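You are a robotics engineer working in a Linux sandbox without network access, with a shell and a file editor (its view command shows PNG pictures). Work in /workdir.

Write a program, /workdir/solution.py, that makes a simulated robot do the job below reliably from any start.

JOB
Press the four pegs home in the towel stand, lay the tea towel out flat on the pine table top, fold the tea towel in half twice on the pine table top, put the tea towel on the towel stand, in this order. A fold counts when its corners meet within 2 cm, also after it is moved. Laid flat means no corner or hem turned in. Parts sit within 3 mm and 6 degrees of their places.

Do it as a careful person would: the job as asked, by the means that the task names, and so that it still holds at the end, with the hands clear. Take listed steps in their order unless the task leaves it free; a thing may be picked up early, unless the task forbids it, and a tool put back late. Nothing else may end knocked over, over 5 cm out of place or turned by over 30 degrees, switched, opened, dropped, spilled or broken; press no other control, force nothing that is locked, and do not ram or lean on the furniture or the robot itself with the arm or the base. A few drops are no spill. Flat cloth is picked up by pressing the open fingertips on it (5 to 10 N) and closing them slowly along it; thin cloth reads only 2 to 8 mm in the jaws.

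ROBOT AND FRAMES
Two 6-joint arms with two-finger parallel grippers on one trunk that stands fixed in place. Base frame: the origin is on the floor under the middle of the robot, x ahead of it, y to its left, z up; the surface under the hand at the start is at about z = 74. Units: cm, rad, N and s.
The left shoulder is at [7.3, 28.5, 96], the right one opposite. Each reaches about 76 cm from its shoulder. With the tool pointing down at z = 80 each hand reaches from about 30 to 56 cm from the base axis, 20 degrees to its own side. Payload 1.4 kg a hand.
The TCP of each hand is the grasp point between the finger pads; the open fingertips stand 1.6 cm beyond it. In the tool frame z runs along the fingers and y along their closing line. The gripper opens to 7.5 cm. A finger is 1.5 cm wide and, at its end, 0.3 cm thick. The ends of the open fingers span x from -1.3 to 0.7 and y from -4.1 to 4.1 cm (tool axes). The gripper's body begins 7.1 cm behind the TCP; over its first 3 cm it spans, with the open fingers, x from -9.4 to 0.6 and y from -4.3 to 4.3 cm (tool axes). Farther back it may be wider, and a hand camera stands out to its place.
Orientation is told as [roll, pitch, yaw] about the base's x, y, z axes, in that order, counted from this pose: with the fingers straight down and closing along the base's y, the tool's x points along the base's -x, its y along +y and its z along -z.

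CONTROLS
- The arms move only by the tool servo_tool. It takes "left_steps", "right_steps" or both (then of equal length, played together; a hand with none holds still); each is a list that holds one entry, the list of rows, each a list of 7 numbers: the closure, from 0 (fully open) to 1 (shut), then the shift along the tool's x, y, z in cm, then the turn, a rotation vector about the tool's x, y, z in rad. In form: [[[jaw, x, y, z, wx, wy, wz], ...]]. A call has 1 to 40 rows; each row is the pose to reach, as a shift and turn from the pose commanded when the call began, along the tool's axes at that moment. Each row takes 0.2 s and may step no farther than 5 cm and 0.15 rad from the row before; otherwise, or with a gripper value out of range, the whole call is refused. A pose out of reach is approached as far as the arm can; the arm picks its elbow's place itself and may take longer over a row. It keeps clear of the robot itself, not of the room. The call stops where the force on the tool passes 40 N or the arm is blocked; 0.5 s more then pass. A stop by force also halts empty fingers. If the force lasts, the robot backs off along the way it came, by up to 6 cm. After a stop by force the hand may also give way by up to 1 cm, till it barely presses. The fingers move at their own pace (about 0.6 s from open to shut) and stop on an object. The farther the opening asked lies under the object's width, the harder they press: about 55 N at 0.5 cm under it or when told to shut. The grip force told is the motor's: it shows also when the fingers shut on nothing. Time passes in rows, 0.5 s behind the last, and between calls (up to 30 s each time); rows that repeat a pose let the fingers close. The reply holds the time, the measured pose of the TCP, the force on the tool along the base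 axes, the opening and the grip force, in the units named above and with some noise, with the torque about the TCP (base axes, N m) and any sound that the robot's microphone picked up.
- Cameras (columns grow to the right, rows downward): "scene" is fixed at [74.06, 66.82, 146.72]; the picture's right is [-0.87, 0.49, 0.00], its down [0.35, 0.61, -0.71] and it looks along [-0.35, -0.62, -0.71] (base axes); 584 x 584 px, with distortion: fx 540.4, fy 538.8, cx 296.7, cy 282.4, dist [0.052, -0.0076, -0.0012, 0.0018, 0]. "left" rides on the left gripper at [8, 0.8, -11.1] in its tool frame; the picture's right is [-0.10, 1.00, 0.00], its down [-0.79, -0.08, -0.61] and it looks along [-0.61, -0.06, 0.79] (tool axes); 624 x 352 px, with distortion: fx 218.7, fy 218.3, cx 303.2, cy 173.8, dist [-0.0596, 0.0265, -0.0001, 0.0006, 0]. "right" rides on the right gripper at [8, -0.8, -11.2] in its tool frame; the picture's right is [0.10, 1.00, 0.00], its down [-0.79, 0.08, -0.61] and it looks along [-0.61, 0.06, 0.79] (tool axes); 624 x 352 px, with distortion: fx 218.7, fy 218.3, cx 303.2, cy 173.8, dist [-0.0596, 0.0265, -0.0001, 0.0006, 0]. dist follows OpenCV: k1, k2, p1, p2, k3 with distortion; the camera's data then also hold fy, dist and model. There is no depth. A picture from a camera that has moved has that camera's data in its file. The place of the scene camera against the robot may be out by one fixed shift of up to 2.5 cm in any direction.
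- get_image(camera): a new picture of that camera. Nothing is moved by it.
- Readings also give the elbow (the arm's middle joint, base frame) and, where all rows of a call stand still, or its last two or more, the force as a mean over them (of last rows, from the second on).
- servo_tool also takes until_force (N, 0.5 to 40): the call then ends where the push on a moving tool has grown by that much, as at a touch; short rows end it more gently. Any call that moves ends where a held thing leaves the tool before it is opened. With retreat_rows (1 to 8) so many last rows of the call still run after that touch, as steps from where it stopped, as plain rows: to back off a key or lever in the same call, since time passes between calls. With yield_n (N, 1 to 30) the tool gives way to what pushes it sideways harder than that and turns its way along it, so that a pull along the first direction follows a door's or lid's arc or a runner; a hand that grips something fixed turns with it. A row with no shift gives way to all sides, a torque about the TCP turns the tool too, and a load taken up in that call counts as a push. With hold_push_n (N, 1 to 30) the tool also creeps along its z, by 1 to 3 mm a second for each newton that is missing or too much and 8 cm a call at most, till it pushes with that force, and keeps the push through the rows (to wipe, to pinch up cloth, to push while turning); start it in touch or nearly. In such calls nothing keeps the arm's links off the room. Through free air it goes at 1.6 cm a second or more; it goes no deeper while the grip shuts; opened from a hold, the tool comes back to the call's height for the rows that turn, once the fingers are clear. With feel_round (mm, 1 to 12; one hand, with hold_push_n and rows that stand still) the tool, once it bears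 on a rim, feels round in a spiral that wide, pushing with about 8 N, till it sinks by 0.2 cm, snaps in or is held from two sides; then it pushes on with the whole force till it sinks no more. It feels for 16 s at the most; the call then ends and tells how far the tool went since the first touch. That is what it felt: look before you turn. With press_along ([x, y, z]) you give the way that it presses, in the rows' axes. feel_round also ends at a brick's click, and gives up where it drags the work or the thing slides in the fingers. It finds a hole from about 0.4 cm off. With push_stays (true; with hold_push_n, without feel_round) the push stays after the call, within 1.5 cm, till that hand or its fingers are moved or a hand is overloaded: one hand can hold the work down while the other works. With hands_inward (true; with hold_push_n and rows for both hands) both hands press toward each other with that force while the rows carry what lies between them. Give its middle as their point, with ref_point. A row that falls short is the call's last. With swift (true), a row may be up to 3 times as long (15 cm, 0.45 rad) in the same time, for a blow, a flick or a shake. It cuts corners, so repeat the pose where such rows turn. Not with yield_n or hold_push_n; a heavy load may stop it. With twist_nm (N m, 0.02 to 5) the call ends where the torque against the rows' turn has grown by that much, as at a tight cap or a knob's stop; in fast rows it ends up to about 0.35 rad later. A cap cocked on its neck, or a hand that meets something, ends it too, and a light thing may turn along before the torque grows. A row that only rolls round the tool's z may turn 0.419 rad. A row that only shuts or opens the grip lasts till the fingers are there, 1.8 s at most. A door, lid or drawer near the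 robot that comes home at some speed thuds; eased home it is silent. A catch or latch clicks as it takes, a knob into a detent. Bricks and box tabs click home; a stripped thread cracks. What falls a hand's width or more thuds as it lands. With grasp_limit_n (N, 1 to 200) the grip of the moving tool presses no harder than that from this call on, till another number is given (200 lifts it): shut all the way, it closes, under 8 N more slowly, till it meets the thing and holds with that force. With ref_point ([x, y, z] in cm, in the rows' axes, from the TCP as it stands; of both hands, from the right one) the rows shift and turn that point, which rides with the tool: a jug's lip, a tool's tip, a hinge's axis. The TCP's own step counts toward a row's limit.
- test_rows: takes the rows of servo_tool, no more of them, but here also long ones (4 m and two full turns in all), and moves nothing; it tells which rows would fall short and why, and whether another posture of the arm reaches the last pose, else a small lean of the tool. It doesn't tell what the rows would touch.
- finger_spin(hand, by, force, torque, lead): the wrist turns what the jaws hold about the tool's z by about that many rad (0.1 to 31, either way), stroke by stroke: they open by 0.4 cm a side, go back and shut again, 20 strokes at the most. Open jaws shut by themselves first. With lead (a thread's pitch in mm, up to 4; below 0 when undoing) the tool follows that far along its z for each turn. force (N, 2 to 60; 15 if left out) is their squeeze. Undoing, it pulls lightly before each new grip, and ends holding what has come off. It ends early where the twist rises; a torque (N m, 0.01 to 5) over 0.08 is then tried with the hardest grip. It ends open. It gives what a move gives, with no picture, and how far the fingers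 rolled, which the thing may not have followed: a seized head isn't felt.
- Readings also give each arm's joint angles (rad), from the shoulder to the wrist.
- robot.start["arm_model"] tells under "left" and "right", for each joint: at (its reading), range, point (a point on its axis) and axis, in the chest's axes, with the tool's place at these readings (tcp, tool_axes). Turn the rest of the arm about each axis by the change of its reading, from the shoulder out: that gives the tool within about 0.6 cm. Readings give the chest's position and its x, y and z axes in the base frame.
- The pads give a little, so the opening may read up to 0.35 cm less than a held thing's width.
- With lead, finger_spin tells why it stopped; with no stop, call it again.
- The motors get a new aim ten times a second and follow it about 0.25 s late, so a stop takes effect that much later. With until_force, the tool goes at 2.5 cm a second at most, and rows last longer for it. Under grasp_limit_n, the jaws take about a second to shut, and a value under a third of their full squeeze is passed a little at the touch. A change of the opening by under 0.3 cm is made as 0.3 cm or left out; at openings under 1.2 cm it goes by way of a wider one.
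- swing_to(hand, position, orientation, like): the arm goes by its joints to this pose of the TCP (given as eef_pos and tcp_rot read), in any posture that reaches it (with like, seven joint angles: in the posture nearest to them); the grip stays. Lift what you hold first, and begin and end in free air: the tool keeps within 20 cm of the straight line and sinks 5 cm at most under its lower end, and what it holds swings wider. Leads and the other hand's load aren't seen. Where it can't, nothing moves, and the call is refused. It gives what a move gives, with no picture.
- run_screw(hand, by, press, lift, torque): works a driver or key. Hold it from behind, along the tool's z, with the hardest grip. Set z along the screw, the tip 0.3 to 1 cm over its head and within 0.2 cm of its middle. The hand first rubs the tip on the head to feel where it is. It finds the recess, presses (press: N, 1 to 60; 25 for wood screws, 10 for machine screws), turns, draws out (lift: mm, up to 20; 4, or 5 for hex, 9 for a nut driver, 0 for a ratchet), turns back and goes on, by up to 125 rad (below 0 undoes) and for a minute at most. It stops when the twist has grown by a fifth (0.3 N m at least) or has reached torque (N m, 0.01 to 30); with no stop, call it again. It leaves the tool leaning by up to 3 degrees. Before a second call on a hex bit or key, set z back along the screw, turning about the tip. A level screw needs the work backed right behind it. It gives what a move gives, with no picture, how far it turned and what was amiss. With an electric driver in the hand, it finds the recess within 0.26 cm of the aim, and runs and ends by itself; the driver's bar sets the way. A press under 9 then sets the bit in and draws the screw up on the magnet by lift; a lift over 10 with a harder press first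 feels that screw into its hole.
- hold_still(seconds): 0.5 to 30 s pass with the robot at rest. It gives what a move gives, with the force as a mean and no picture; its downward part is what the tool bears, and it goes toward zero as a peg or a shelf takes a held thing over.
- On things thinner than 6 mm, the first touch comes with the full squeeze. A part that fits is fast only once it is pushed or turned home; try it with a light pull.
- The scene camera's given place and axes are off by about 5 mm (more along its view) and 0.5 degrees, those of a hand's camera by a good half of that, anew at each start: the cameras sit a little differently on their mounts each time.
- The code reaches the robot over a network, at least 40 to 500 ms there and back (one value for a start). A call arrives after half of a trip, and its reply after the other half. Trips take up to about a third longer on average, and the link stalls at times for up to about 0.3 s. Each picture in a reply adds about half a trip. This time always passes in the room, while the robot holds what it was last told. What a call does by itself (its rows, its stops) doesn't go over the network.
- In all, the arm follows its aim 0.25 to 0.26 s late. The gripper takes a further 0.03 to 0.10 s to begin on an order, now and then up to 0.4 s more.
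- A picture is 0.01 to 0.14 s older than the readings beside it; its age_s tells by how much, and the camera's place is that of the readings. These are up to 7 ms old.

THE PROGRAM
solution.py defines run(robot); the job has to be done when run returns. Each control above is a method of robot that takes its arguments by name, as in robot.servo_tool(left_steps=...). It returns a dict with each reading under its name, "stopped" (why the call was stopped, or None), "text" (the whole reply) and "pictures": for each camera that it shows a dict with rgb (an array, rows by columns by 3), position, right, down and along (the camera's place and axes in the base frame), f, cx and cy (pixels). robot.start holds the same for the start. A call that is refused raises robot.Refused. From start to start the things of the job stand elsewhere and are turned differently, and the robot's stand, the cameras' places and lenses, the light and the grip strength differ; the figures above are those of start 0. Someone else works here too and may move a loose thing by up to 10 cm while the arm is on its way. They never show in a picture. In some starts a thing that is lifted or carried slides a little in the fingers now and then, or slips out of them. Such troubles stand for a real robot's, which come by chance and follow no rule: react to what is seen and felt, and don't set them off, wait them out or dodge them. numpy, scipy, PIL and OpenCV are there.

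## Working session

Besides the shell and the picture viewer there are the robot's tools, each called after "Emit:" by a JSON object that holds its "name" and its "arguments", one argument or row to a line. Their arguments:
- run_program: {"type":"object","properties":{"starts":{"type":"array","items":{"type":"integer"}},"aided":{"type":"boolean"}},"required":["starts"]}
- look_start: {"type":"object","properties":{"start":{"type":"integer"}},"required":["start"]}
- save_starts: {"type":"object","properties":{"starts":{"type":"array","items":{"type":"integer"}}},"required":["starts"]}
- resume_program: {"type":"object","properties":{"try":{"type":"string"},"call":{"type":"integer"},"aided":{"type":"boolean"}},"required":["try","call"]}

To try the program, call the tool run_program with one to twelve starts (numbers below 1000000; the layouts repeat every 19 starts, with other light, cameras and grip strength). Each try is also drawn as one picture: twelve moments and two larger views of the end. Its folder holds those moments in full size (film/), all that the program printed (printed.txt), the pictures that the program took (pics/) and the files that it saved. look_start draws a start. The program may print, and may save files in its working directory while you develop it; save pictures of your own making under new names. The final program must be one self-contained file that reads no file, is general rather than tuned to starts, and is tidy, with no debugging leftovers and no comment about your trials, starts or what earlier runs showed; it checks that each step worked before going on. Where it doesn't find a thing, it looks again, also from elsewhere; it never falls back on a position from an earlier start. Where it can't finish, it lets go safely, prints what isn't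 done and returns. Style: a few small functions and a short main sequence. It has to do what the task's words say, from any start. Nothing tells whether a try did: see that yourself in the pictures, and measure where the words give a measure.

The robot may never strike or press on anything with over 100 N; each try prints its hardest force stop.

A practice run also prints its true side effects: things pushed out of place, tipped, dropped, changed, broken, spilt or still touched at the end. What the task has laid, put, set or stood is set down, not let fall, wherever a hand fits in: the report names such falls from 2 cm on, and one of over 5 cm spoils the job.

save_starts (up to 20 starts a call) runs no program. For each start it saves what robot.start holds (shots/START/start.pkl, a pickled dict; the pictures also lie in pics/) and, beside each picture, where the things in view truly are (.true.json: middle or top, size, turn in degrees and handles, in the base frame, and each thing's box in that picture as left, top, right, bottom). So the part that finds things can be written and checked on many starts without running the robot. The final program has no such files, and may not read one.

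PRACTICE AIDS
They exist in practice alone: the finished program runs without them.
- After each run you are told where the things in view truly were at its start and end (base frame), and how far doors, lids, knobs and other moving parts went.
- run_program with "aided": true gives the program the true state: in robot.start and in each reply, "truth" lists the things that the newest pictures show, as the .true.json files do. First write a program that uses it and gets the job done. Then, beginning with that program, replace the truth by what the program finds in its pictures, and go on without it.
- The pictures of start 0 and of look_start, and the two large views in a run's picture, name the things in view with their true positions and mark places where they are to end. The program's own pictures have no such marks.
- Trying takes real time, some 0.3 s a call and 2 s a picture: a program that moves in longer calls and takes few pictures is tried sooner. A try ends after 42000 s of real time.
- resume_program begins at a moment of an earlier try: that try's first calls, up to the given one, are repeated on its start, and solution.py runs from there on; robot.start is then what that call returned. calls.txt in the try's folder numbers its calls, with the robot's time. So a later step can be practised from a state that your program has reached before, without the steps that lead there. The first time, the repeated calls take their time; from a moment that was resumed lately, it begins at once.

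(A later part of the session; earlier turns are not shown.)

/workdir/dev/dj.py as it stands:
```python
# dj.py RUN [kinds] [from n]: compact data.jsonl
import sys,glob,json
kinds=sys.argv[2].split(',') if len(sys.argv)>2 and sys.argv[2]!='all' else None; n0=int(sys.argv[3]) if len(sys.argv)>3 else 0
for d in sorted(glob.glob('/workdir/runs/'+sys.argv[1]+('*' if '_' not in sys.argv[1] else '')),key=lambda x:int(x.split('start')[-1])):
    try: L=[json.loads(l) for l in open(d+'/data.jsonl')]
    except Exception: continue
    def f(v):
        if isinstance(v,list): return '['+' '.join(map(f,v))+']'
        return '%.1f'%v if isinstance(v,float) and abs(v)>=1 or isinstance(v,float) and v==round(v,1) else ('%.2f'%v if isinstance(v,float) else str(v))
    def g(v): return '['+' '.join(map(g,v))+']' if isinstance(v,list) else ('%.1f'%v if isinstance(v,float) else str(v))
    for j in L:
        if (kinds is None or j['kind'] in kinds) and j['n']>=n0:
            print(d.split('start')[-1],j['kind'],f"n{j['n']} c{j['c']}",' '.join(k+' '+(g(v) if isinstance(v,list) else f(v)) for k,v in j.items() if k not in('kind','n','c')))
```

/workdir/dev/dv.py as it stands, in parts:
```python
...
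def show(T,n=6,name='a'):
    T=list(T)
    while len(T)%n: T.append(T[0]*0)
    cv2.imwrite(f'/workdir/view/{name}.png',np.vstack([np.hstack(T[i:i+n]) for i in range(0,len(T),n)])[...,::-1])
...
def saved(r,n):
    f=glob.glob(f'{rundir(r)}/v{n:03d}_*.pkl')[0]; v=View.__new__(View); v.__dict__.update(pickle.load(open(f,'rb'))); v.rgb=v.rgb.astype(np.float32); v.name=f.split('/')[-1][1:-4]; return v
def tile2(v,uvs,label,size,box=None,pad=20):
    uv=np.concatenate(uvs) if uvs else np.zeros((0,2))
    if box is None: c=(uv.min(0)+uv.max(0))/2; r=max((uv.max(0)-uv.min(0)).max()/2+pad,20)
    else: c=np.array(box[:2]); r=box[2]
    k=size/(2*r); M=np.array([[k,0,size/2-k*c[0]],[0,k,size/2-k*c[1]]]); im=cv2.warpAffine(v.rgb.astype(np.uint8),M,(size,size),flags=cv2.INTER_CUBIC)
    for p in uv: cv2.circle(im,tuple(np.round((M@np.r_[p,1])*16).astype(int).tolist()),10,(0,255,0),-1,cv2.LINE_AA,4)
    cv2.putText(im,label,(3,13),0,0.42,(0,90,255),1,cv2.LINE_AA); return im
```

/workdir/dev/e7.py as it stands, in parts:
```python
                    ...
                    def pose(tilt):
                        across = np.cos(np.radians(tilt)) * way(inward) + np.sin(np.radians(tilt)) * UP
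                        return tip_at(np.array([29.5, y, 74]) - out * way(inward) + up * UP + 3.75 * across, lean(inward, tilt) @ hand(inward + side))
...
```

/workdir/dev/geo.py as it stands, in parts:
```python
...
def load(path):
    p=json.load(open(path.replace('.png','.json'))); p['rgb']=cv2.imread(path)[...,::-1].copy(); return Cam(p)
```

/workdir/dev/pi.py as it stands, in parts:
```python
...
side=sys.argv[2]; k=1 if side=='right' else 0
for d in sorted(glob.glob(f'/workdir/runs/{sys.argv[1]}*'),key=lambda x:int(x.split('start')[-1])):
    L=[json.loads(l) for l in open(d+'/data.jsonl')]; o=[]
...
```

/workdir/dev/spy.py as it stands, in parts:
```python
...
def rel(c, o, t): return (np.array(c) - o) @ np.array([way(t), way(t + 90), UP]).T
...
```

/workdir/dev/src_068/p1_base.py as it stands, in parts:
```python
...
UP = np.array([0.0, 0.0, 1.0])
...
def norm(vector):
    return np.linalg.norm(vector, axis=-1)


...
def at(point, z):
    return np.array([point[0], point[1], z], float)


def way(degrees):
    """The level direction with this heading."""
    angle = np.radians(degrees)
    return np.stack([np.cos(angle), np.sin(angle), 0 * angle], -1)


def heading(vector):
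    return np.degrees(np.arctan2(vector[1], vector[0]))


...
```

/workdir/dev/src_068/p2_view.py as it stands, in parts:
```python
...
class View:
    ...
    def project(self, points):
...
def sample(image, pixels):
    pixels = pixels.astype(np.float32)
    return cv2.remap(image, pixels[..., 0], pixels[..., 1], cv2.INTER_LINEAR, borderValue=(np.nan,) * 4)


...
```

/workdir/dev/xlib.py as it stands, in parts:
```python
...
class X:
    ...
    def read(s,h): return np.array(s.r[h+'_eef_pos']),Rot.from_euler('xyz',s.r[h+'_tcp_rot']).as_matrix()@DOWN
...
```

```bash
cd /workdir && cat > dev/pi2.py <<'E'
# pi2.py RUN... : all corner pinches, sorted by effective inset
import json,glob,sys
for side in ('right','left'):
    R=[]
    for r in sys.argv[1:]:
        for d in glob.glob(f'/workdir/runs/{r}*'):
            L=[json.loads(l) for l in open(d+'/data.jsonl')]; k=0
            for j in L:
                if j['kind']=='fold1': break
                if j['kind']=='flat': k+=1
                if j['kind']=='pinch' and j['side']==side and j['jaws'] and j['at']:
                    R.append((min(k,1),j['open']/2-j['at'][0][1],j['at'][0][0],j['at'][0][2],j['jaws'][0][2],j['jaws'][0][0],j['w'],j['roll'],j['tilt']))
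    for k in (0,1):
        print(side,'pinch',k+1,'inset/x/h>z,w')
        print(' | '.join('%.1f %.1f %.1f>%.1f %.2f'%(r[1],r[2],r[3],r[4],r[6]) for r in sorted(R) if r[0]==k))
E
python3 dev/pi2.py 088 090
```

```text
right pinch 1 inset/x/h>z,w
1.6 0.5 0.3>-0.9 0.11 | 1.6 0.8 0.3>-0.9 0.15 | 1.7 0.0 0.2>-0.8 0.12 | 2.0 0.1 0.2>-0.8 0.15 | 2.1 0.3 0.2>-1.1 0.17 | 2.1 0.3 0.1>-0.8 0.14 | 2.2 0.2 0.2>-1.0 0.12 | 2.2 0.5 0.1>-0.8 0.13 | 2.2 0.0 0.1>-0.8 0.15 | 2.2 0.3 0.2>-0.9 0.15 | 2.2 -0.2 0.0>-1.3 0.18 | 2.2 -0.0 0.3>-1.5 0.19 | 2.3 0.1 0.1>0.1 0.18 | 2.3 0.5 0.2>-0.0 0.17 | 2.3 0.6 0.2>-0.9 0.17 | 2.3 0.3 0.2>-0.0 0.19 | 2.3 0.5 0.2>-0.7 0.16 | 2.3 0.6 0.1>-0.8 0.16 | 2.3 -0.3 0.5>-0.9 0.12 | 2.3 0.1 0.0>-1.4 0.18 | 2.5 -0.9 0.4>-1.2 0.03 | 2.6 0.5 0.2>-1.5 0.18
right pinch 2 inset/x/h>z,w
1.8 -0.1 0.2>-0.9 0.12 | 1.9 0.4 0.5>-0.9 0.15 | 1.9 0.5 0.5>-1.0 0.11 | 2.0 1.0 0.3>-0.0 0.20 | 2.1 0.7 0.1>-1.0 0.10 | 2.1 0.3 0.2>-0.9 0.13 | 2.1 -0.3 0.4>-1.2 0.18 | 2.1 -0.0 0.3>-0.1 0.21 | 2.1 0.3 0.6>-0.4 0.17 | 2.2 -0.1 0.1>-0.1 0.21 | 2.2 -0.0 0.6>-1.5 0.19 | 2.2 0.1 1.1>-1.9 0.17 | 2.2 -0.1 0.2>-0.1 0.20 | 2.2 -0.4 0.5>-1.6 0.19 | 2.2 0.1 0.5>-1.3 0.15 | 2.3 -0.2 0.1>-1.8 0.18 | 2.3 0.2 0.3>-1.6 0.16 | 2.4 0.2 0.2>-0.9 0.13 | 2.4 0.4 0.3>-1.5 0.16 | 2.4 0.3 0.8>-0.4 0.18 | 2.4 0.2 0.1>-1.6 0.16 | 2.5 0.1 0.1>-1.5 0.18 | 2.8 -1.8 0.6>-0.3 0.15
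left pinch 1 inset/x/h>z,w
2.0 0.6 -0.0>1.6 0.00 | 2.0 0.8 -0.1>-1.1 0.16 | 2.0 0.2 -0.0>-0.1 0.14 | 2.2 0.1 0.0>-0.2 0.15 | 2.2 -0.6 0.0>-0.3 0.15 | 2.3 -0.6 0.8>-1.0 0.16 | 2.3 -0.9 0.2>-0.4 0.17 | 2.4 -0.5 -0.0>0.1 0.17 | 2.4 -0.9 0.1>0.2 0.17 | 2.5 -0.5 -0.2>0.1 0.17 | 2.5 0.2 0.1>-0.8 0.17 | 2.6 -0.8 0.2>-0.8 0.15 | 2.6 0.1 -0.2>0.8 0.00 | 2.6 -0.4 0.4>-0.1 0.15 | 2.7 0.2 -0.0>-0.1 0.18 | 2.7 -0.7 0.2>0.0 0.17 | 2.7 -0.4 0.6>-0.8 0.19 | 2.7 -1.1 0.4>0.3 0.19 | 2.7 -0.1 0.1>0.1 0.17 | 2.7 0.2 0.1>-0.0 0.16 | 2.8 0.2 -0.1>0.3 0.16 | 2.8 0.1 -0.1>-0.4 0.17 | 2.8 -0.3 0.1>-0.1 0.16 | 3.0 -1.2 1.0>-1.1 0.16
left pinch 2 inset/x/h>z,w
2.0 -0.8 1.3>-1.0 0.15 | 2.0 0.8 -0.0>-0.8 0.13 | 2.1 -0.1 -0.0>-0.1 0.15 | 2.1 0.3 -0.0>-0.1 0.15 | 2.1 -1.2 0.5>-1.1 0.17 | 2.2 -0.3 -0.1>-0.4 0.00 | 2.2 0.2 0.1>-1.1 0.19 | 2.3 -1.1 -0.2>0.5 0.17 | 2.3 -0.5 0.1>-0.1 0.15 | 2.3 -0.4 -0.2>-0.2 0.17 | 2.4 0.2 0.1>-0.7 0.16 | 2.4 -1.6 0.4>-0.9 0.04 | 2.5 -0.8 -0.0>-1.3 0.16 | 2.5 -0.3 0.1>-0.2 0.15 | 2.5 -0.9 0.6>-1.2 0.17 | 2.5 0.3 0.1>0.2 0.16 | 2.6 -0.1 -0.0>0.0 0.17 | 2.6 -0.3 -0.0>0.4 0.15 | 2.6 -0.4 0.3>-0.9 0.17 | 2.6 -0.2 -0.2>-0.8 0.17 | 2.7 -0.8 0.1>-1.2 0.15 | 2.7 -0.0 -0.0>-0.1 0.15 | 2.8 -0.7 0.3>0.2 0.16 | 2.8 -0.0 -0.2>-0.8 0.16
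```

```bash
cd /workdir && cat > dev/rl.py <<'E'
# rl.py RUN : release at fold 1
import json,glob,sys,numpy as np
def g(v): return '['+' '.join(map(g,v))+']' if isinstance(v,(list,np.ndarray)) else '%.1f'%v
for d in sorted(glob.glob(f'/workdir/runs/{sys.argv[1]}*'),key=lambda x:int(x.split('start')[-1])):
    L=[json.loads(l) for l in open(d+'/data.jsonl')]
    for i,j in enumerate(L):
        if j['kind']=='fold1':
            c=np.radians(j['course']); M=np.array([[np.cos(c),np.sin(c),0],[-np.sin(c),np.cos(c),0],[0,0,1]]).T
            r,l,f=L[i-3:i]; k=[q for q in L[i:] if q['kind']=='iron1']
            s=d.split('start')[-1]+' n%d'%j['n']
            for q,a,n in ((r,1,'B'),(l,0,'A')):
                s+=' | %s jaw%s h%.1f op%s bk%s'%(n,g(q['jaws'][q['which'].index(n)]) if n in q['which'] else '?',q['h'],g(np.array(f['opened'][a])@M),g(np.array(f['backed'][a])@M))
            print(s,'=> BC',g(j['BC']),'AD',g(j['AD']),g(k[0]['AD']) if k else '')
E
python3 dev/rl.py 090
```

```text
0 n104 | B jaw[0.4 0.0 -1.8] h1.8 op[0.0 -0.9 -1.0] bk[-0.3 0.3 -0.3] | A jaw[0.8 0.1 -0.3] h1.9 op[-1.5 0.3 -0.1] bk[-1.0 0.8 -1.4] => BC [0.8 0.6 1.6] AD [-0.2 -0.6 0.6] [-0.7 -0.5 0.4]
2 n98 | B jaw[0.2 0.2 -0.0] h1.9 op[-1.4 -0.6 -1.3] bk[-0.2 -0.1 -0.3] | A jaw[0.1 -0.1 -0.1] h1.7 op[-0.7 0.8 0.1] bk[-0.3 0.1 -0.1] => BC [0.8 0.9 0.2] AD [1.0 -0.8 1.6] [-1.3 -0.6 0.3]
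3 n99 | B jaw[-0.1 0.5 -0.2] h1.7 op[-0.4 -1.4 0.0] bk[-0.2 -0.4 0.0] | A jaw[-0.7 0.1 -0.6] h1.6 op[-1.4 -0.8 1.1] bk[4.4 -0.0 -2.6] => BC [4.8 0.0 2.0] AD [4.1 -2.1 0.6] [3.9 -1.9 0.2]
4 n97 | B jaw[-0.3 -0.1 -1.0] h1.8 op[-0.0 -0.4 -1.6] bk[0.0 0.0 0.0] | A jaw[-0.0 0.3 0.2] h1.8 op[-1.2 0.7 0.6] bk[-0.5 0.5 -1.4] => BC [1.0 0.3 0.9] AD [0.1 -0.6 0.8] [-0.4 -0.5 0.4]
5 n97 | B jaw[0.1 0.3 0.1] h1.8 op[-1.0 -0.9 -1.2] bk[-0.2 -0.3 -0.3] | A jaw[0.1 0.3 0.2] h1.6 op[-2.1 0.3 0.5] bk[-0.7 0.3 -0.7] => BC [1.5 0.3 0.2] AD [-1.6 -1.4 1.2] [-2.6 -1.3 0.1]
6 n98 | B jaw[-0.4 0.4 -2.2] h1.9 op[0.1 -0.4 -1.7] bk[-0.7 -0.7 -1.3] | A jaw[0.1 0.3 -0.8] h1.8 op[-1.2 0.3 -0.2] bk[-0.6 0.3 -0.7] => BC [0.5 0.4 0.9] AD [-0.0 -0.5 1.6] [-0.6 -0.2 0.3]
8 n95 | B jaw[0.8 0.3 -1.4] h1.7 op[0.4 -0.9 -0.5] bk[-0.3 -0.3 -0.5] | A jaw[-0.2 0.0 0.3] h1.8 op[-1.2 1.0 0.8] bk[-0.7 0.4 -1.2] => BC [1.0 0.5 1.3] AD [0.1 -0.6 1.0] [-0.5 -0.3 0.1]
9 n99 | B jaw[-0.4 0.2 -1.3] h2.4 op[-0.2 -0.6 -3.2] bk[0.0 0.0 0.0] | A jaw[0.1 0.2 0.8] h1.8 op[-0.4 1.1 0.2] bk[-1.3 0.6 -0.6] => BC [0.5 0.4 0.4] AD [0.6 -0.4 0.7] [-0.2 -0.3 0.1]
10 n100 | B jaw[-0.1 0.5 -0.4] h1.7 op[-2.4 -2.4 -0.5] bk[0.5 0.4 0.7] | A jaw[0.1 0.2 0.2] h1.8 op[-6.9 -1.9 -0.8] bk[0.0 0.0 0.0] => BC [1.6 0.7 2.3] AD [-4.2 -2.9 0.8] [-4.3 -3.0 0.3]
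11 n99 | B jaw[2.5 0.2 -0.4] h1.2 op[-0.4 -1.2 -0.5] bk[0.0 0.0 0.0] | A jaw[-0.5 0.1 0.0] h1.7 op[-0.3 1.5 0.4] bk[-0.2 0.6 -0.9] => BC [-0.3 2.9 0.0] AD [1.1 0.1 1.1] [0.5 1.0 0.2]
```

```bash
cd /workdir && cat dev/stack.py dev/sh.py dev/cv.py; for s in 10 3; do ls runs/090_start$s/v09[2-9]* runs/090_start$s/v10[0-1]* | xargs -n1 basename | tr '\n' ' '; echo; grep -v "peck\|fit\|press\|held\|carried\|home\|DONE\|snap" runs/090_start$s/log.txt | cut -c1-220 | tail -14; done
```

```text
import cv2,numpy as np,sys,subprocess,shlex
ims=[]
for a in sys.argv[1:]:
    a=shlex.split(a); s='sh'
    if a[0] in ('top','near','zoom','cv'): s=a.pop(0)
    if subprocess.run(['python3',f'/workdir/dev/{s}.py']+a,stderr=subprocess.DEVNULL).returncode==0: ims.append(cv2.imread('/workdir/view/a.png'))
ims=ims or [np.zeros((20,20,3),np.uint8)]
W=max(i.shape[1] for i in ims); cv2.imwrite('/workdir/view/a.png',np.vstack([np.pad(i,((0,0),(0,W-i.shape[1]),(0,0))) for i in ims]))
# sh.py RUN n,n,a-b [size] [fit|hand|full|table] [cols]
exec(open('/workdir/dev/dv.py').read())
r=sys.argv[1]; ns=[]
for p in sys.argv[2].split(','): a=list(map(int,p.split('-'))); ns+=range(a[0],a[-1]+1)
size=int(sys.argv[3]) if len(sys.argv)>3 else 200; mode=sys.argv[4] if len(sys.argv)>4 else 'fit'
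try: F=pickle.load(open(rundir(r)+'/fits.pk','rb'))
except Exception: F=[]
T=[]
for n in [n for n in ns if glob.glob(f"{rundir(r)}/v{n:03d}_*")]:
    v=saved(r,n); f=[x for x in F if x[0]==n]; lab=v.name[:5]+' '+' '.join('%.2f'%x[2] for x in f[-2:]); uv=[x[1] for x in f[-4:]]
    if mode in ('hand','table','tip','full') and v.truth: uv=uv+[v.project(np.array(t['own_corners'])) for t in v.truth if t['name']=='tea towel']
    if mode=='tip' and 'scene' not in v.name:
        p,Rr=v.pose; uv=uv+[v.project(p+np.array([[x,y*v.width/2,1.6] for x in (-1.3,0.7) for y in (-1,1)])@Rr.T)]
    if 'scene' in v.name:
        P=v.project(np.array([[x,y,z] for x in (32,82) for y in ((-44,8) if mode!='full' else (-44,55)) for z in (74,84)],float)); P=np.clip(P,0,584); box=(*((P.min(0)+P.max(0))/2),(P.max(0)-P.min(0)).max()/2)
    else: box=(303,176,312) if mode=='full' else (303,150,150) if mode=='table' else (310,120,45) if mode=='tip' else (310,130,80)
    T.append(tile2(v,uv[-1:] if mode=='fit' else uv,lab,size,None if mode=='fit' and f else box))
show(T,int(sys.argv[5]) if len(sys.argv)>5 else min(len(T),1200//size))
# cv.py RUN ns size [radius]: corner looks, rectified about the corner (x up, y left); green truth, blue found
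exec(open('/workdir/dev/dv.py').read())
size=int(sys.argv[3]); rad=float(sys.argv[4]) if len(sys.argv)>4 else 7; T=[]
items=[(r,int(n)) for r in sys.argv[1].split(',') for n in sys.argv[2].split(',')] if sys.argv[2]!='-' else [(x.split(':')[0],int(x.split(':')[1])) for x in sys.argv[1].split(',')]
for r,n in items:
    v=saved(r,n); J=[json.loads(l) for l in open(rundir(r)+'/data.jsonl')]; j=[x for x in J if x['n']==n and x['kind']=='corner']
    c=np.array([t for t in v.truth if t['name']=='tea towel'][0]['own_corners'])
    if j and j[0]['found']: o=np.array(j[0]['found']+[74.])
    else: o=at(c[norm(c-v.pose[0]).argmin()],74)
    s=np.linspace(rad,-rad,size); G=o+np.stack([s[:,None]+0*s,s[None]+0*s[:,None],0*s[None]*s[:,None]],-1)
    im=np.nan_to_num(sample(v.rgb,v.project(G))).astype(np.uint8); hid=np.nan_to_num(sample(v.hidden.astype(np.float32),v.project(G)))>0.5; im[hid]=im[hid]//2
    px=lambda p:tuple(int(x) for x in ((rad-(p-o)[1::-1])/2/rad*size*16))
    for k in range(4): cv2.circle(im,px(v.slide(c[k],74)),30,(0,255,0),-1,cv2.LINE_AA,4); cv2.putText(im,'ABCD'[k],tuple(x//16+3 for x in px(v.slide(c[k],74))),0,0.35,(0,200,0))
    if j and j[0]['found']: cv2.circle(im,px(o),30,(0,60,255),-1,cv2.LINE_AA,4)
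    cv2.putText(im,r[-4:]+':'+v.name[:5],(3,13),0,0.42,(0,90,255),1,cv2.LINE_AA); T.append(im)
show(T,min(len(T),1200//size))
v092_left.pkl v093_right.pkl v094_left.pkl v095_right.pkl v096_right.pkl v097_left.pkl v098_right.pkl v099_scene.pkl v100_scene.pkl v101_scene.pkl 
    towel_stages(cell)
    ~~~~~~~~~~~~^^^^^^
  File "solution.py", line 1181, in towel_stages
    corner, course = fold_again(cell, spot, corner, course)
                     ~~~~~~~~~~^^^^^^^^^^^^^^^^^^^^^^^^^^^^
  File "solution.py", line 1123, in fold_again
    pinch_corner(left, end, course - 35, course + 55)
    ~~~~~~~~~~~~^^^^^^^^^^^^^^^^^^^^^^^^^^^^^^^^^^^^^
  File "solution.py", line 861, in pinch_corner
    corner = sight_corner(arm, guess, inward, facing)
  File "solution.py", line 825, in sight_corner
    raise Trouble("a corner of the towel is not to be seen")
<run_path>.Trouble: a corner of the towel is not to be seen

v092_left.pkl v093_left.pkl v094_right.pkl v095_right.pkl v096_left.pkl v097_right.pkl v098_scene.pkl v099_scene.pkl v100_scene.pkl v101_right.pkl 
    towel_stages(cell)
    ~~~~~~~~~~~~^^^^^^
  File "solution.py", line 1181, in towel_stages
    corner, course = fold_again(cell, spot, corner, course)
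                     ~~~~~~~~~~^^^^^^^^^^^^^^^^^^^^^^^^^^^^
  File "solution.py", line 1123, in fold_again
    pinch_corner(left, end, course - 35, course + 55)
    ~~~~~~~~~~~~^^^^^^^^^^^^^^^^^^^^^^^^^^^^^^^^^^^^^
  File "solution.py", line 861, in pinch_corner
    corner = sight_corner(arm, guess, inward, facing)
  File "solution.py", line 825, in sight_corner
    raise Trouble("a corner of the towel is not to be seen")
<run_path>.Trouble: a corner of the towel is not to be seen
```

```bash
cd /workdir && python3 dev/stack.py "090_start10 94-98,100 200 full" "090_start3 93-97,99 200 full" "090_start5 91-95,97 200 full"; grep '!!' runs/090_start10/log.txt | grep -v snap | cut -c1-200 | tail -4
```

```text
 358.6 c275 p97   !! left hand out of reach, approached as far as the arm can row 1 (row 1: the arm can't take that pose from this posture; short by 0.0 cm and 0.07 rad)
 359.4 c276 p97   !! right hand out of reach, approached as far as the arm can row 1 (row 1: the arm can't take that pose from this posture; short by 0.9 cm and 0.017 rad)
```

View /workdir/view/a.png

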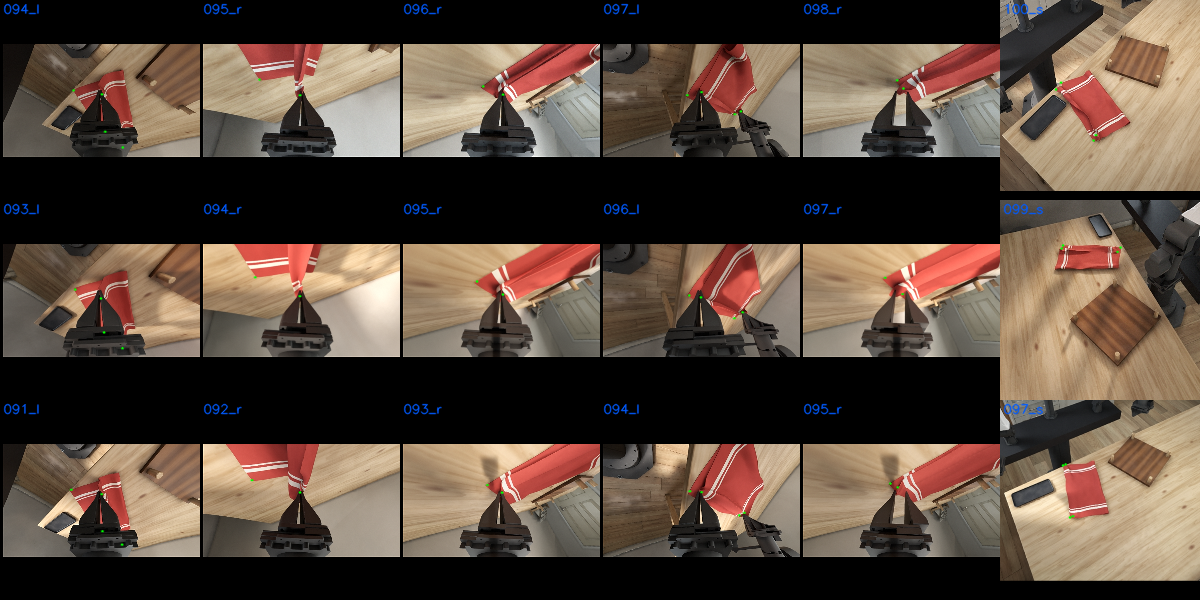

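```bash
cd /workdir && cat > dev/t27.py <<'E'
exec(open('/workdir/dev/dv.py').read())
T=[]
for r,n in (('090_start10',97),('090_start3',96),('090_start5',94),('090_start4',94),('090_start9',96),('090_start6',95)):
    v=saved(r,n); c=np.array([t for t in v.truth if t['name']=='tea towel'][0]['own_corners']); t=[t for t in v.truth if t['name']=='tea towel'][0]
    T.append(tile2(v,[v.project(c)],r[4:]+v.name+' top%.1f'%(t['top_z']-74),300,(350,130,135)))
    print(r,(c-[0,0,74]).round(1).tolist(),'AB %.1f CD %.1f'%(norm(c[0]-c[1]),norm(c[2]-c[3])))
show(T,3)
E
python3 dev/t27.py
```

```text
090_start10 [[31.9, -7.1, 1.7], [59.9, -17.7, 2.2], [60.6, -21.5, 0.1], [29.5, -8.6, 0.1]] AB 29.9 CD 33.7
090_start3 [[32.8, -7.3, 2.2], [61.9, -16.2, 2.1], [61.9, -21.9, 0.1], [31.1, -7.9, 0.1]] AB 30.4 CD 33.8
090_start5 [[31.9, -6.7, 1.5], [60.5, -17.2, 1.8], [61.0, -20.2, 0.1], [29.8, -7.1, 0.1]] AB 30.5 CD 33.8
090_start4 [[31.5, -7.8, 1.7], [60.4, -20.3, 2.7], [60.7, -21.5, 0.3], [29.1, -8.9, 0.1]] AB 31.5 CD 34.0
090_start9 [[31.6, -6.3, 1.2], [59.8, -18.6, 3.7], [60.5, -19.6, 0.1], [28.8, -7.7, 0.1]] AB 30.9 CD 33.9
090_start6 [[31.3, -6.2, 2.6], [60.2, -18.3, 4.0], [61.2, -19.8, 0.1], [29.6, -7.5, 0.1]] AB 31.4 CD 33.9
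```

View /workdir/view/a.png

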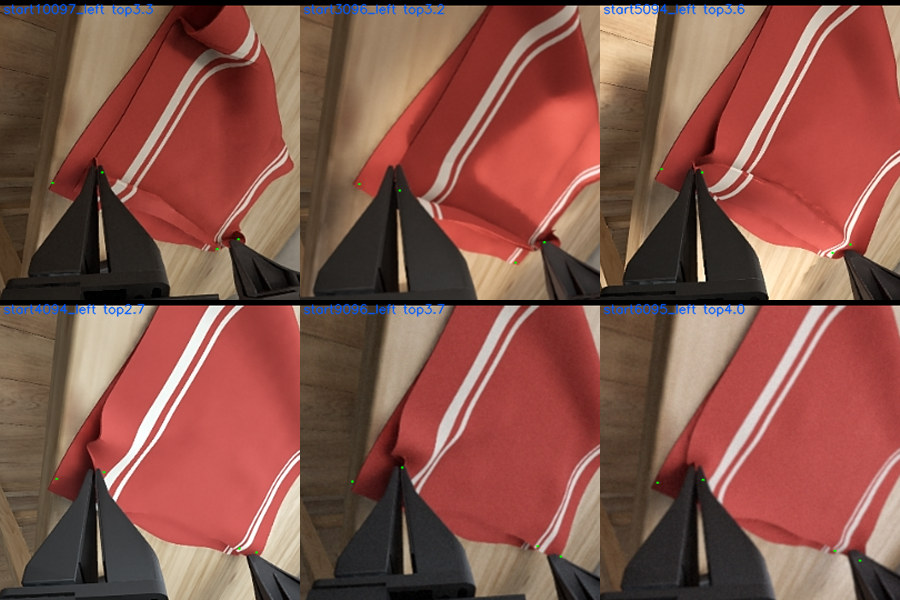

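```bash
cd /workdir && for s in 3:89 10:90 5:88 4:88 2:88; do python3 dev/dj.py 090_start${s%:*} corner,release ${s#*:} | head -8 | cut -c1-200; done; python3 dev/stack.py "cv 090_start3:94,090_start10:95,090_start5:92,090_start4:92,090_start2:93 - 240 8"
```

```text
3 corner n89 c252 which A inward -31 found [40.0 -4.0] true [[0.0 -0.4 0.1]]
3 corner n93 c263 which D inward 25 found [30.6 -8.2] true [[0.4 0.0 0.1]]
3 corner n94 c264 which C inward 115 found [63.4 -18.2] true [[-0.3 0.3 0.1]]
3 release n95 c270 side right which BC jaws [[-0.1 0.5 -0.2] [3.3 -4.1 -2.3]] at [[0.1 0.3 2.1] [-5.3 -1.3 0.1]] h 1.7 miss [0.1 0.3 -0.1] t 73 lean 41
3 release n96 c271 side left which AD jaws [[-0.7 0.1 -0.6] [-0.6 -2.6 0.3]] at [[-0.3 -0.7 2.2] [-2.1 -0.6 0.1]] h 1.6 miss [0.1 -0.0 -0.1] t 24 lean 31
3 corner n101 c293 which AD inward 28 found [31.3 -8.1] true [[4.0 1.4 0.8] [-0.2 0.2 0.1]]
3 corner n103 c302 which AD inward 28 found [31.1 -8.3] true [[4.0 1.7 0.3] [-0.1 0.2 0.1]]
3 corner n105 c310 which AD inward 28 found [27.1 -8.2] true [[4.2 1.7 0.3] [0.1 0.1 -0.4]]
10 corner n92 c262 which D inward 25 found [31.4 -10.0] true [[0.0 0.1 0.1]]
10 corner n93 c263 which C inward 115 found [64.3 -18.9] true [[0.1 0.3 0.1]]
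10 corner n94 c266 which D inward 25 found [29.3 -8.8] true [[0.0 0.1 0.1]]
10 corner n95 c267 which C inward 115 found [61.6 -19.7] true [[0.1 0.3 0.1]]
10 release n96 c273 side right which BC jaws [[-0.1 0.5 -0.4] [1.8 -3.4 -1.0]] at [[0.1 0.3 2.2] [-3.5 -1.2 0.1]] h 1.7 miss [0.1 0.6 -0.1] t 78 lean 39
10 release n97 c274 side left which AD jaws [[0.1 0.2 0.2] [-0.3 -3.0 0.1]] at [[0.3 0.1 1.7] [-2.5 -0.5 0.1]] h 1.8 miss [0.2 -0.2 -0.0] t 20 lean 31
10 corner n102 c298 which AD inward 26 found None true [[-0.4 -5.8 0.9] [0.5 -0.8 0.1]]
10 corner n103 c300 which AD inward 26 found [30.4 -9.4] true [[-1.2 -4.8 0.9] [-0.3 0.2 0.1]]
5 corner n89 c259 which D inward 25 found [31.0 -10.3] true [[0.3 0.6 0.1]]
5 corner n90 c260 which C inward 115 found [63.6 -19.6] true [[0.1 0.4 0.1]]
5 corner n91 c263 which D inward 25 found [29.6 -8.5] true [[0.3 0.7 0.1]]
5 corner n92 c264 which C inward 115 found [61.7 -19.1] true [[0.2 0.3 0.1]]
5 release n93 c269 side right which BC jaws [[0.1 0.3 0.1] [1.8 -2.8 -0.2]] at [[0.1 0.3 1.8] [-2.6 -1.0 0.1]] h 1.8 miss [0.0 0.1 0.0] t 74 lean 37
5 release n94 c270 side left which AD jaws [[0.1 0.3 0.2] [0.5 -2.2 0.4]] at [[0.4 0.1 1.5] [-1.7 0.6 0.1]] h 1.6 miss [-0.0 -0.0 -0.2] t 25 lean 30
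5 corner n99 c292 which AD inward 27 found [30.6 -9.5] true [[-0.3 0.2 1.3] [0.2 2.6 0.1]]
5 corner n101 c301 which AD inward 27 found [30.2 -10.2] true [[-0.3 0.2 0.2] [0.6 3.0 0.1]]
4 corner n89 c255 which D inward 25 found [28.9 -11.7] true [[0.3 0.4 0.1]]
4 corner n90 c256 which C inward 115 found [61.3 -22.4] true [[0.2 0.2 0.3]]
4 corner n91 c259 which D inward 25 found [29.1 -9.5] true [[0.4 0.4 0.1]]
4 corner n92 c260 which C inward 115 found [60.9 -21.5] true [[0.2 0.2 0.3]]
4 release n93 c263 side right which BC jaws [[-0.3 -0.1 -1.0] [1.1 -2.1 0.3]] at [[-0.5 -0.3 2.7] [-1.5 -1.0 0.3]] h 1.8 miss [0.1 -0.1 0.0] t 69 lean 38
4 release n94 c264 side left which AD jaws [[-0.0 0.3 0.2] [-0.3 -2.8 0.3]] at [[0.4 -0.0 1.7] [-2.2 -0.1 0.1]] h 1.8 miss [-0.0 0.0 -0.1] t 24 lean 30
4 corner n99 c286 which AD inward 24 found [29.0 -8.3] true [[0.2 -0.7 0.9] [-0.1 -0.3 0.1]]
4 corner n101 c295 which AD inward 24 found [28.9 -8.7] true [[-0.0 -0.7 0.5] [-0.1 -0.1 0.1]]
2 corner n90 c255 which D inward 25 found [31.4 -9.7] true [[-0.1 0.6 0.1]]
2 corner n91 c256 which C inward 115 found [64.0 -18.7] true [[0.1 0.6 0.1]]
2 corner n92 c259 which D inward 25 found [29.3 -7.8] true [[-0.1 0.6 0.1]]
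2 corner n93 c260 which C inward 115 found [61.1 -18.9] true [[0.0 0.7 0.1]]
2 release n94 c265 side right which BC jaws [[0.2 0.2 -0.0] [1.7 -2.8 -0.0]] at [[-0.1 0.3 1.9] [-2.4 -1.2 0.1]] h 1.9 miss [-0.1 0.0 0.1] t 71 lean 39
2 release n95 c266 side left which AD jaws [[0.1 -0.1 -0.1] [-0.3 -3.1 0.1]] at [[-0.1 0.1 1.7] [-2.7 -0.1 0.1]] h 1.7 miss [0.1 -0.2 -0.1] t 24 lean 30
2 corner n100 c288 which AD inward 26 found [28.9 -7.3] true [[0.5 -0.8 1.8] [-0.1 -0.2 0.1]]
2 corner n102 c297 which AD inward 26 found [28.9 -8.8] true [[-0.2 -0.5 0.4] [0.3 0.8 0.1]]
```

View /workdir/view/a.png

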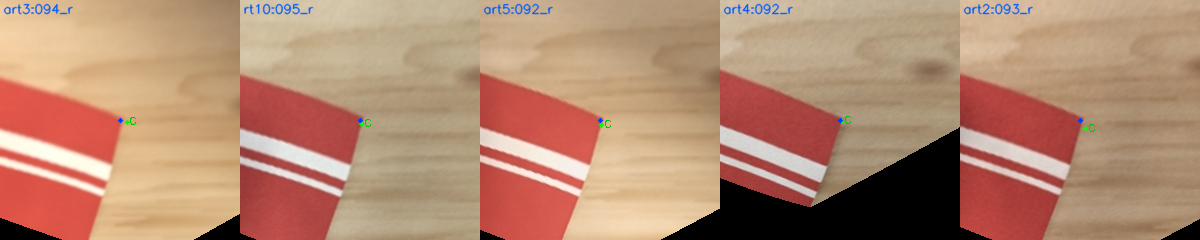

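```bash
cd /workdir && cat > dev/t28.py <<'E'
exec(open('/workdir/dev/dv.py').read())
def own(v): return np.array([t for t in v.truth if t['name']=='tea towel'][0]['own_corners'])
def g(v): return '['+' '.join('%4.1f'%x for x in v)+']'
for run in sys.argv[1:]:
  for d in sorted(glob.glob(f'/workdir/runs/{run}*'),key=lambda x:int(x.split('start')[-1])):
    r=d.split('/')[-1]; L=[json.loads(l) for l in open(d+'/data.jsonl')]
    for i,j in enumerate(L):
        if j['kind']=='fold1':
            k=[q for q in L[:i] if q['kind']=='corner'][-1]; rel=[q for q in L[:i] if q['kind']=='release'][-2:]
            try: v0=saved(r,k['n']); vl=saved(r,k['n']-1); v1=saved(r,rel[0]['n']); c0,c1=own(v0),own(v1)
            except Exception as e: print(r,'x'); continue
            co=heading(c0[2]-c0[3])+90; M=np.array([way(co),way(co-90),UP]).T
            tip=lambda v:v.pose[0]+1.6*v.pose[1][:,2]
            z={q['side']:q['jaws'][0][2] for q in rel}
            print(r[:3],r[9:].rjust(2),'co%.0f'%co,'zA%4.1f zB%4.1f'%(z['left'],z['right']),'look L',g((tip(vl)-c0[3])@M),'R',g((tip(v0)-c0[2])@M),'dragD',g(((c1-c0)[3]@M)[:2]),'C',g(((c1-c0)[2]@M)[:2]),'AD',g(j['AD'][:2]),'BC',g(j['BC'][:2]))
E
python3 dev/t28.py 084 088 090
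```

```text
084  0 co70 zA-0.3 zB-1.3 look L [13.0  0.3 13.1] R [11.3 -4.1 12.3] dragD [-1.1  0.6] C [-0.1  0.3] AD [ 0.9  0.1] BC [ 0.3  1.6]
084  2 co70 zA-1.2 zB-2.0 look L [12.4  0.4 13.0] R [10.1 -3.9 12.4] dragD [ 0.0  0.0] C [-0.3  0.1] AD [ 0.4 -0.3] BC [-0.1  0.9]
084  4 co67 zA-0.8 zB-1.2 look L [12.8  0.3 13.0] R [11.9 -3.9 12.7] dragD [ 0.0  0.0] C [-0.3  0.1] AD [ 0.3 -0.1] BC [ 0.3  1.2]
084  7 co70 zA-0.9 zB-1.1 look L [12.4  2.4 13.1] R [13.4 -1.5 12.4] dragD [-0.1  0.0] C [ 0.0  0.0] AD [ 0.3 -0.2] BC [ 0.7  1.2]
084  8 co69 zA 0.5 zB-1.6 look L [10.9  1.7 13.0] R [ 9.8 -2.8 12.5] dragD [ 0.0  0.0] C [ 0.0  0.0] AD [ 0.7 -0.9] BC [-1.7  1.8]
084 11 co70 zA-0.1 zB-1.2 look L [14.8  0.5 13.1] R [14.5 -2.7 13.1] dragD [-0.1  0.0] C [-0.2 -0.2] AD [ 1.4  0.1] BC [ 0.6  1.7]
088  2 co70 zA 0.1 zB-2.0 look L [13.0  0.9 13.0] R [11.1 -3.6 12.3] dragD [-0.2  1.0] C [-1.3  0.8] AD [-2.5 -2.6] BC [ 1.1 -1.2]
088  3 co70 zA 0.6 zB-1.9 look L [14.8 -0.1 13.0] R [14.0 -3.8 12.5] dragD [-1.2  1.5] C [-2.0  1.5] AD [-1.4 -2.1] BC [ 1.2 -0.7]
088  5 co70 zA-0.7 zB-2.0 look L [13.4  0.3 13.0] R [12.0 -3.8 13.4] dragD [ 0.0  0.3] C [-0.9  0.5] AD [-0.8 -1.2] BC [ 0.8 -0.1]
088  6 co69 zA-0.1 zB-1.4 look L [14.7 -0.1 12.9] R [13.7 -4.1 12.8] dragD [ 0.0  0.1] C [-0.3  0.2] AD [-1.4 -1.4] BC [ 1.4 -0.4]
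088  7 co69 zA-0.8 zB-1.2 look L [13.8  1.8 13.6] R [14.6 -2.3 12.0] dragD [-0.2  0.1] C [-0.4  0.3] AD [-0.7 -1.5] BC [ 2.0 -0.6]
088  8 co71 zA 0.8 zB-1.9 look L [12.5  1.7 12.8] R [12.5 -2.7 12.1] dragD [-0.4  1.4] C [-1.2  1.3] AD [-0.9 -1.8] BC [ 0.5  0.1]
088  9 co70 zA-0.7 zB-1.1 look L [14.6  1.1 13.2] R [14.1 -3.0 12.4] dragD [ 0.0  0.1] C [-0.7  0.2] AD [ 0.3 -0.3] BC [ 1.0  0.2]
090  0 co69 zA-0.3 zB-1.8 look L [12.2 -0.3 11.6] R [11.6 -4.0 11.5] dragD [-0.0 -0.1] C [-0.6  0.0] AD [-0.2 -0.6] BC [ 0.8  0.6]
090  2 co69 zA-0.1 zB-0.0 look L [12.3 -0.5 11.4] R [11.2 -4.5 11.6] dragD [-0.2  0.3] C [-0.7  0.4] AD [ 1.0 -0.8] BC [ 0.8  0.9]
090  3 co72 zA-0.6 zB-0.2 look L [11.3 -1.2 11.6] R [10.4 -4.5 11.6] dragD [ 0.1  0.1] C [-3.5 -0.2] AD [ 4.1 -2.1] BC [ 4.8  0.0]
090  4 co68 zA 0.2 zB-1.0 look L [13.6  0.7 11.6] R [13.9 -2.9 11.6] dragD [-0.0 -0.1] C [-0.1  0.0] AD [ 0.1 -0.6] BC [ 1.0  0.3]
090  5 co70 zA 0.2 zB 0.1 look L [13.1 -0.6 11.6] R [11.8 -4.6 11.6] dragD [ 0.7  0.1] C [-1.1  0.1] AD [-1.6 -1.4] BC [ 1.5  0.3]
090  6 co69 zA-0.8 zB-2.2 look L [11.8 -0.8 11.5] R [10.7 -4.6 11.5] dragD [ 0.0  0.0] C [-0.2 -0.0] AD [-0.0 -0.5] BC [ 0.5  0.4]
090  8 co72 zA 0.3 zB-1.4 look L [12.1 -0.5 11.4] R [11.3 -4.2 11.3] dragD [-0.1 -0.1] C [-0.5  0.1] AD [ 0.1 -0.6] BC [ 1.0  0.5]
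090  9 co70 zA 0.8 zB-1.3 look L [13.6  0.6 11.5] R [13.3 -2.9 11.3] dragD [ 0.0  0.0] C [-0.1  0.0] AD [ 0.6 -0.4] BC [ 0.5  0.4]
090 10 co71 zA 0.2 zB-0.4 look L [12.2 -0.7 11.4] R [10.3 -4.6 11.6] dragD [ 0.2  0.2] C [-1.9 -0.1] AD [-4.2 -2.9] BC [ 1.6  0.7]
090 11 co71 zA 0.0 zB-0.4 look L [13.2 -0.0 11.6] R [11.7 -3.5 11.6] dragD [ 0.0  0.0] C [-0.4  0.1] AD [ 1.1  0.1] BC [-0.3  2.9]
```

```bash
cd /workdir && sed -n '1,/^    return cell/p' dev/clib.py; for s in 3 10 5; do grep -h "calibration" runs/090_start$s/log.txt | cut -c1-200; python3 dev/dj.py 090_start$s spot,pinch | cut -c1-110 | sed -n '1p;$p'; done; sed -n 252,264p runs/090_start3/calls.txt | cut -c1-150; python3 - <<'E'
import pickle,glob
f=glob.glob('/workdir/runs/090_start3/v094*')[0]; d=pickle.load(open(f,'rb')); print([t for t in d['truth'] if t['name']=='tea towel'])
E
```

```text
# ---- cloth experiments
CAL = {0: ([47.95, 27.23, -3.31], [[0.04, -0.32, 0.12], [-1.0, -2.45, 2.97], [0.42, -0.54, -2.44]], [0.77, 0.48, -0.97]),
       10: ([51.86, 29.41, 15.08], [[0.03, 0.24, -0.2], [0.26, 3.63, 0.51], [1.71, 1.23, -2.2]], [-0.34, 0.19, -0.4]),
       11: ([51.69, 37.25, -10.38], [[0.09, -0.06, -0.09], [-1.71, -2.7, -1.34], [-0.53, 5.72, -1.86]], [1.24, -1.28, -0.17]),
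       12: ([51.42, 35.05, 18.93], [[-0.22, -0.02, 0.34], [0.33, -3.1, 0.7], [0.34, 2.33, -1.18]], [-0.01, -0.02, -0.34]),
       2: ([50.01, 41.83, 8.02], [[0.16, -0.0, -0.01], [-2.04, -1.5, 0.56], [2.08, -1.09, -5.65]], [0.74, -0.22, -0.2]),
       8: ([50.16, 30.68, 17.93], [[0.08, 0.16, 0.46], [-1.02, 2.84, 1.76], [1.26, -1.53, -2.0]], [-0.6, 0.74, -0.46]),
       9: ([50.64, 35.45, -5.15], [[-0.12, 0.17, -0.27], [0.53, 2.58, -1.02], [0.99, 2.95, -0.11]], [-0.13, -0.29, -0.1])}
def resumed(robot, start=None):
    robot.start = dict(robot.start, **{'chest position': [0, 0, 96.0], 'arm_model': {h: {'point': [[6.0, y, -4.09]]} for h, y in (('left', 30.), ('right', -30.))}})
    cell = Cell(robot); pic = robot.get_image(camera='scene')['pictures']['scene']; eye = np.array(pic['position'])
    if start is None:
        c = truth('towel stand')[0]['centre']; start = min(CAL, key=lambda s: norm(np.array(CAL[s][0][:2]) - c[:2]))
    stand, tw, shift = CAL[start]; tw = np.radians(tw)
    cell.stand, cell.scene_error = np.array(stand), (motion(eye, tw[0]), np.array(shift)); cell.left.twist, cell.right.twist = tw[1:]
    for arm in (cell.left, cell.right):
        arm.jaw = float(arm.width() < 0.8) or 1 - arm.width() / 7.5
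        arm.command = arm.reading()
    return cell
  21.7 c14 p6 calibration [50.73, 34.22, 25.16] [[0.06, 0.07, 0.02], [0.36, -1.19, -5.06], [0.78, 1.98, -5.61]] [-0.94, 0.58, -1.0] 5.2 [4, 2, 3, 4, 3] [51.1, 34.1, 74.8]
3 spot n65 c186 spot [29.2 -7.5 74.0] stand [50.6 34.3 25.6]
3 pinch n92 c259 side left w 0.13 jaws [[-0.6 0.0 -0.8]] at [[0.8 -0.4 -0.0]] roll 2.2 tilt 0 open 3.3
  19.8 c14 p6 calibration [51.87, 29.43, 15.19] [[0.06, 0.21, -0.12], [0.16, 3.71, 0.4], [1.73, 1.18, -2.23]] [-0.27, 0.2, -0.43] 5.76 [4, 3, 3, 4, 3] [51.4, 29.5, 74.8]
10 spot n66 c188 spot [29.3 -8.3 74.0] stand [51.6 29.4 15.8]
10 pinch n91 c258 side left w 0.17 jaws [[-0.1 -0.2 0.0]] at [[-0.1 -0.9 -0.0]] roll 2.7 tilt 0 open 3.4
  22.7 c14 p6 calibration [50.01, 34.31, 20.85] [[-0.31, -0.05, 0.12], [-0.4, 4.35, -2.27], [0.67, 2.93, 1.4]] [0.21, -1.04, -0.59] 4.43 [4, 3, 2, 4, 3] [49.5, 34.2, 74.8]
5 spot n64 c188 spot [29.5 -7.5 74.0] stand [49.8 34.1 21.1]
5 pinch n109 c335 side left w 0.19 jaws [] at [] roll -2.8 tilt 0 open 3.4
252 340.1 s get_image
253 341.8 s servo_tool
254 343.5 s servo_tool
255 343.6 s get_image
256 346.5 s servo_tool
257 347.9 s servo_tool
258 348.0 s get_image
259 348.3 s get_image
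260 352.9 s servo_tool
261 356.5 s servo_tool
262 363.1 s servo_tool
263 363.2 s get_image
264 363.4 s get_image
[{'name': 'tea towel', 'centre': [50.2, -2.8, 76.4], 'corners': [[63.2, -18.6, 74.1], [69.6, -0.3, 75.2], [37.4, 10.4, 75.5], [31.0, -8.0, 74.1]], 'top_z': 87.2, 'own_corners': [[34.1, 2.7, 86.6], [62.1, -7.5, 86.2], [63.2, -18.6, 74.1], [31.0, -8.0, 74.1]], 'lies_open': 0.53}]
```

```bash
cd /workdir && cat > dev/t29.py <<'E'
exec(open('/workdir/dev/dv.py').read())
def T(v): return [t for t in v.truth if t['name']=='tea towel'][0]
ims=[]
for run in sys.argv[1:]:
  for d in sorted(glob.glob(f'/workdir/runs/{run}*'),key=lambda x:int(x.split('start')[-1])):
    r=d.split('/')[-1]; L=[json.loads(l) for l in open(d+'/data.jsonl')]
    for i,j in enumerate(L):
        if j['kind']=='fold1':
            k=[q for q in L[:i] if q['kind']=='corner'][-1]; rel=[q for q in L[:i] if q['kind']=='release'][-2:]; o=[]
            tries=sum(q['kind']=='corner' and q['inward']==25 and q['which']=='D' for q in L[:i])
            for n in (k['n'],rel[0]['n'],j['n']):
                t=T(saved(r,n)); c=np.array(t['own_corners']); co=heading(c[2]-c[3])+90; Q=np.array(t['corners'])
                o.append('L%.1f top%.1f'%(((Q-c[3])@way(co)).max(),t['top_z']-74))
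            print(r,tries,' | '.join(o),j['AD'],j['BC'])
            v=saved(r,j['n']); s=np.linspace(0,1,150)[:,None]; u=np.linspace(0,1,220)[None]
            G=at(c[3],74.3)+(-5+30*(1-s))[...,None]*way(co)+(-5+44*u)[...,None]*way(co-90)
            im=np.nan_to_num(sample(v.rgb,v.project(G))).astype(np.uint8); cv2.putText(im,r[4:],(3,13),0,0.42,(0,90,255),1,cv2.LINE_AA); ims.append(im)
show(ims,5)
E
python3 dev/t29.py 090
```

```text
090_start0 2 L20.1 top12.8 | L19.7 top3.1 | L19.9 top2.0 [-0.21, -0.6, 0.6] [0.75, 0.58, 1.6]
090_start2 2 L19.0 top13.0 | L19.7 top3.5 | L19.7 top2.0 [1.02, -0.81, 1.6] [0.75, 0.9, 0.2]
090_start3 1 L19.5 top13.2 | L19.0 top3.2 | L19.5 top2.1 [4.09, -2.1, 0.6] [4.81, 0.0, 2.0]
090_start4 2 L21.4 top12.6 | L19.7 top2.7 | L19.8 top2.0 [0.12, -0.6, 0.8] [0.97, 0.26, 0.9]
090_start5 2 L19.6 top13.2 | L19.7 top3.6 | L19.8 top1.9 [-1.65, -1.39, 1.2] [1.49, 0.28, 0.2]
090_start6 2 L20.0 top13.7 | L19.7 top4.0 | L19.8 top1.9 [-0.02, -0.54, 1.6] [0.5, 0.39, 0.9]
090_start8 1 L20.2 top12.4 | L19.7 top2.9 | L19.8 top2.2 [0.08, -0.6, 1.0] [0.99, 0.51, 1.3]
090_start9 2 L21.5 top12.5 | L19.7 top3.7 | L19.7 top1.9 [0.58, -0.42, 0.7] [0.49, 0.4, 0.4]
090_start10 2 L20.3 top13.1 | L18.0 top3.3 | L18.0 top2.6 [-4.2, -2.89, 0.8] [1.55, 0.73, 2.3]
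090_start11 2 L20.4 top12.4 | L19.1 top2.0 | L19.5 top1.7 [1.11, 0.15, 1.1] [-0.31, 2.85, 0.0]
```

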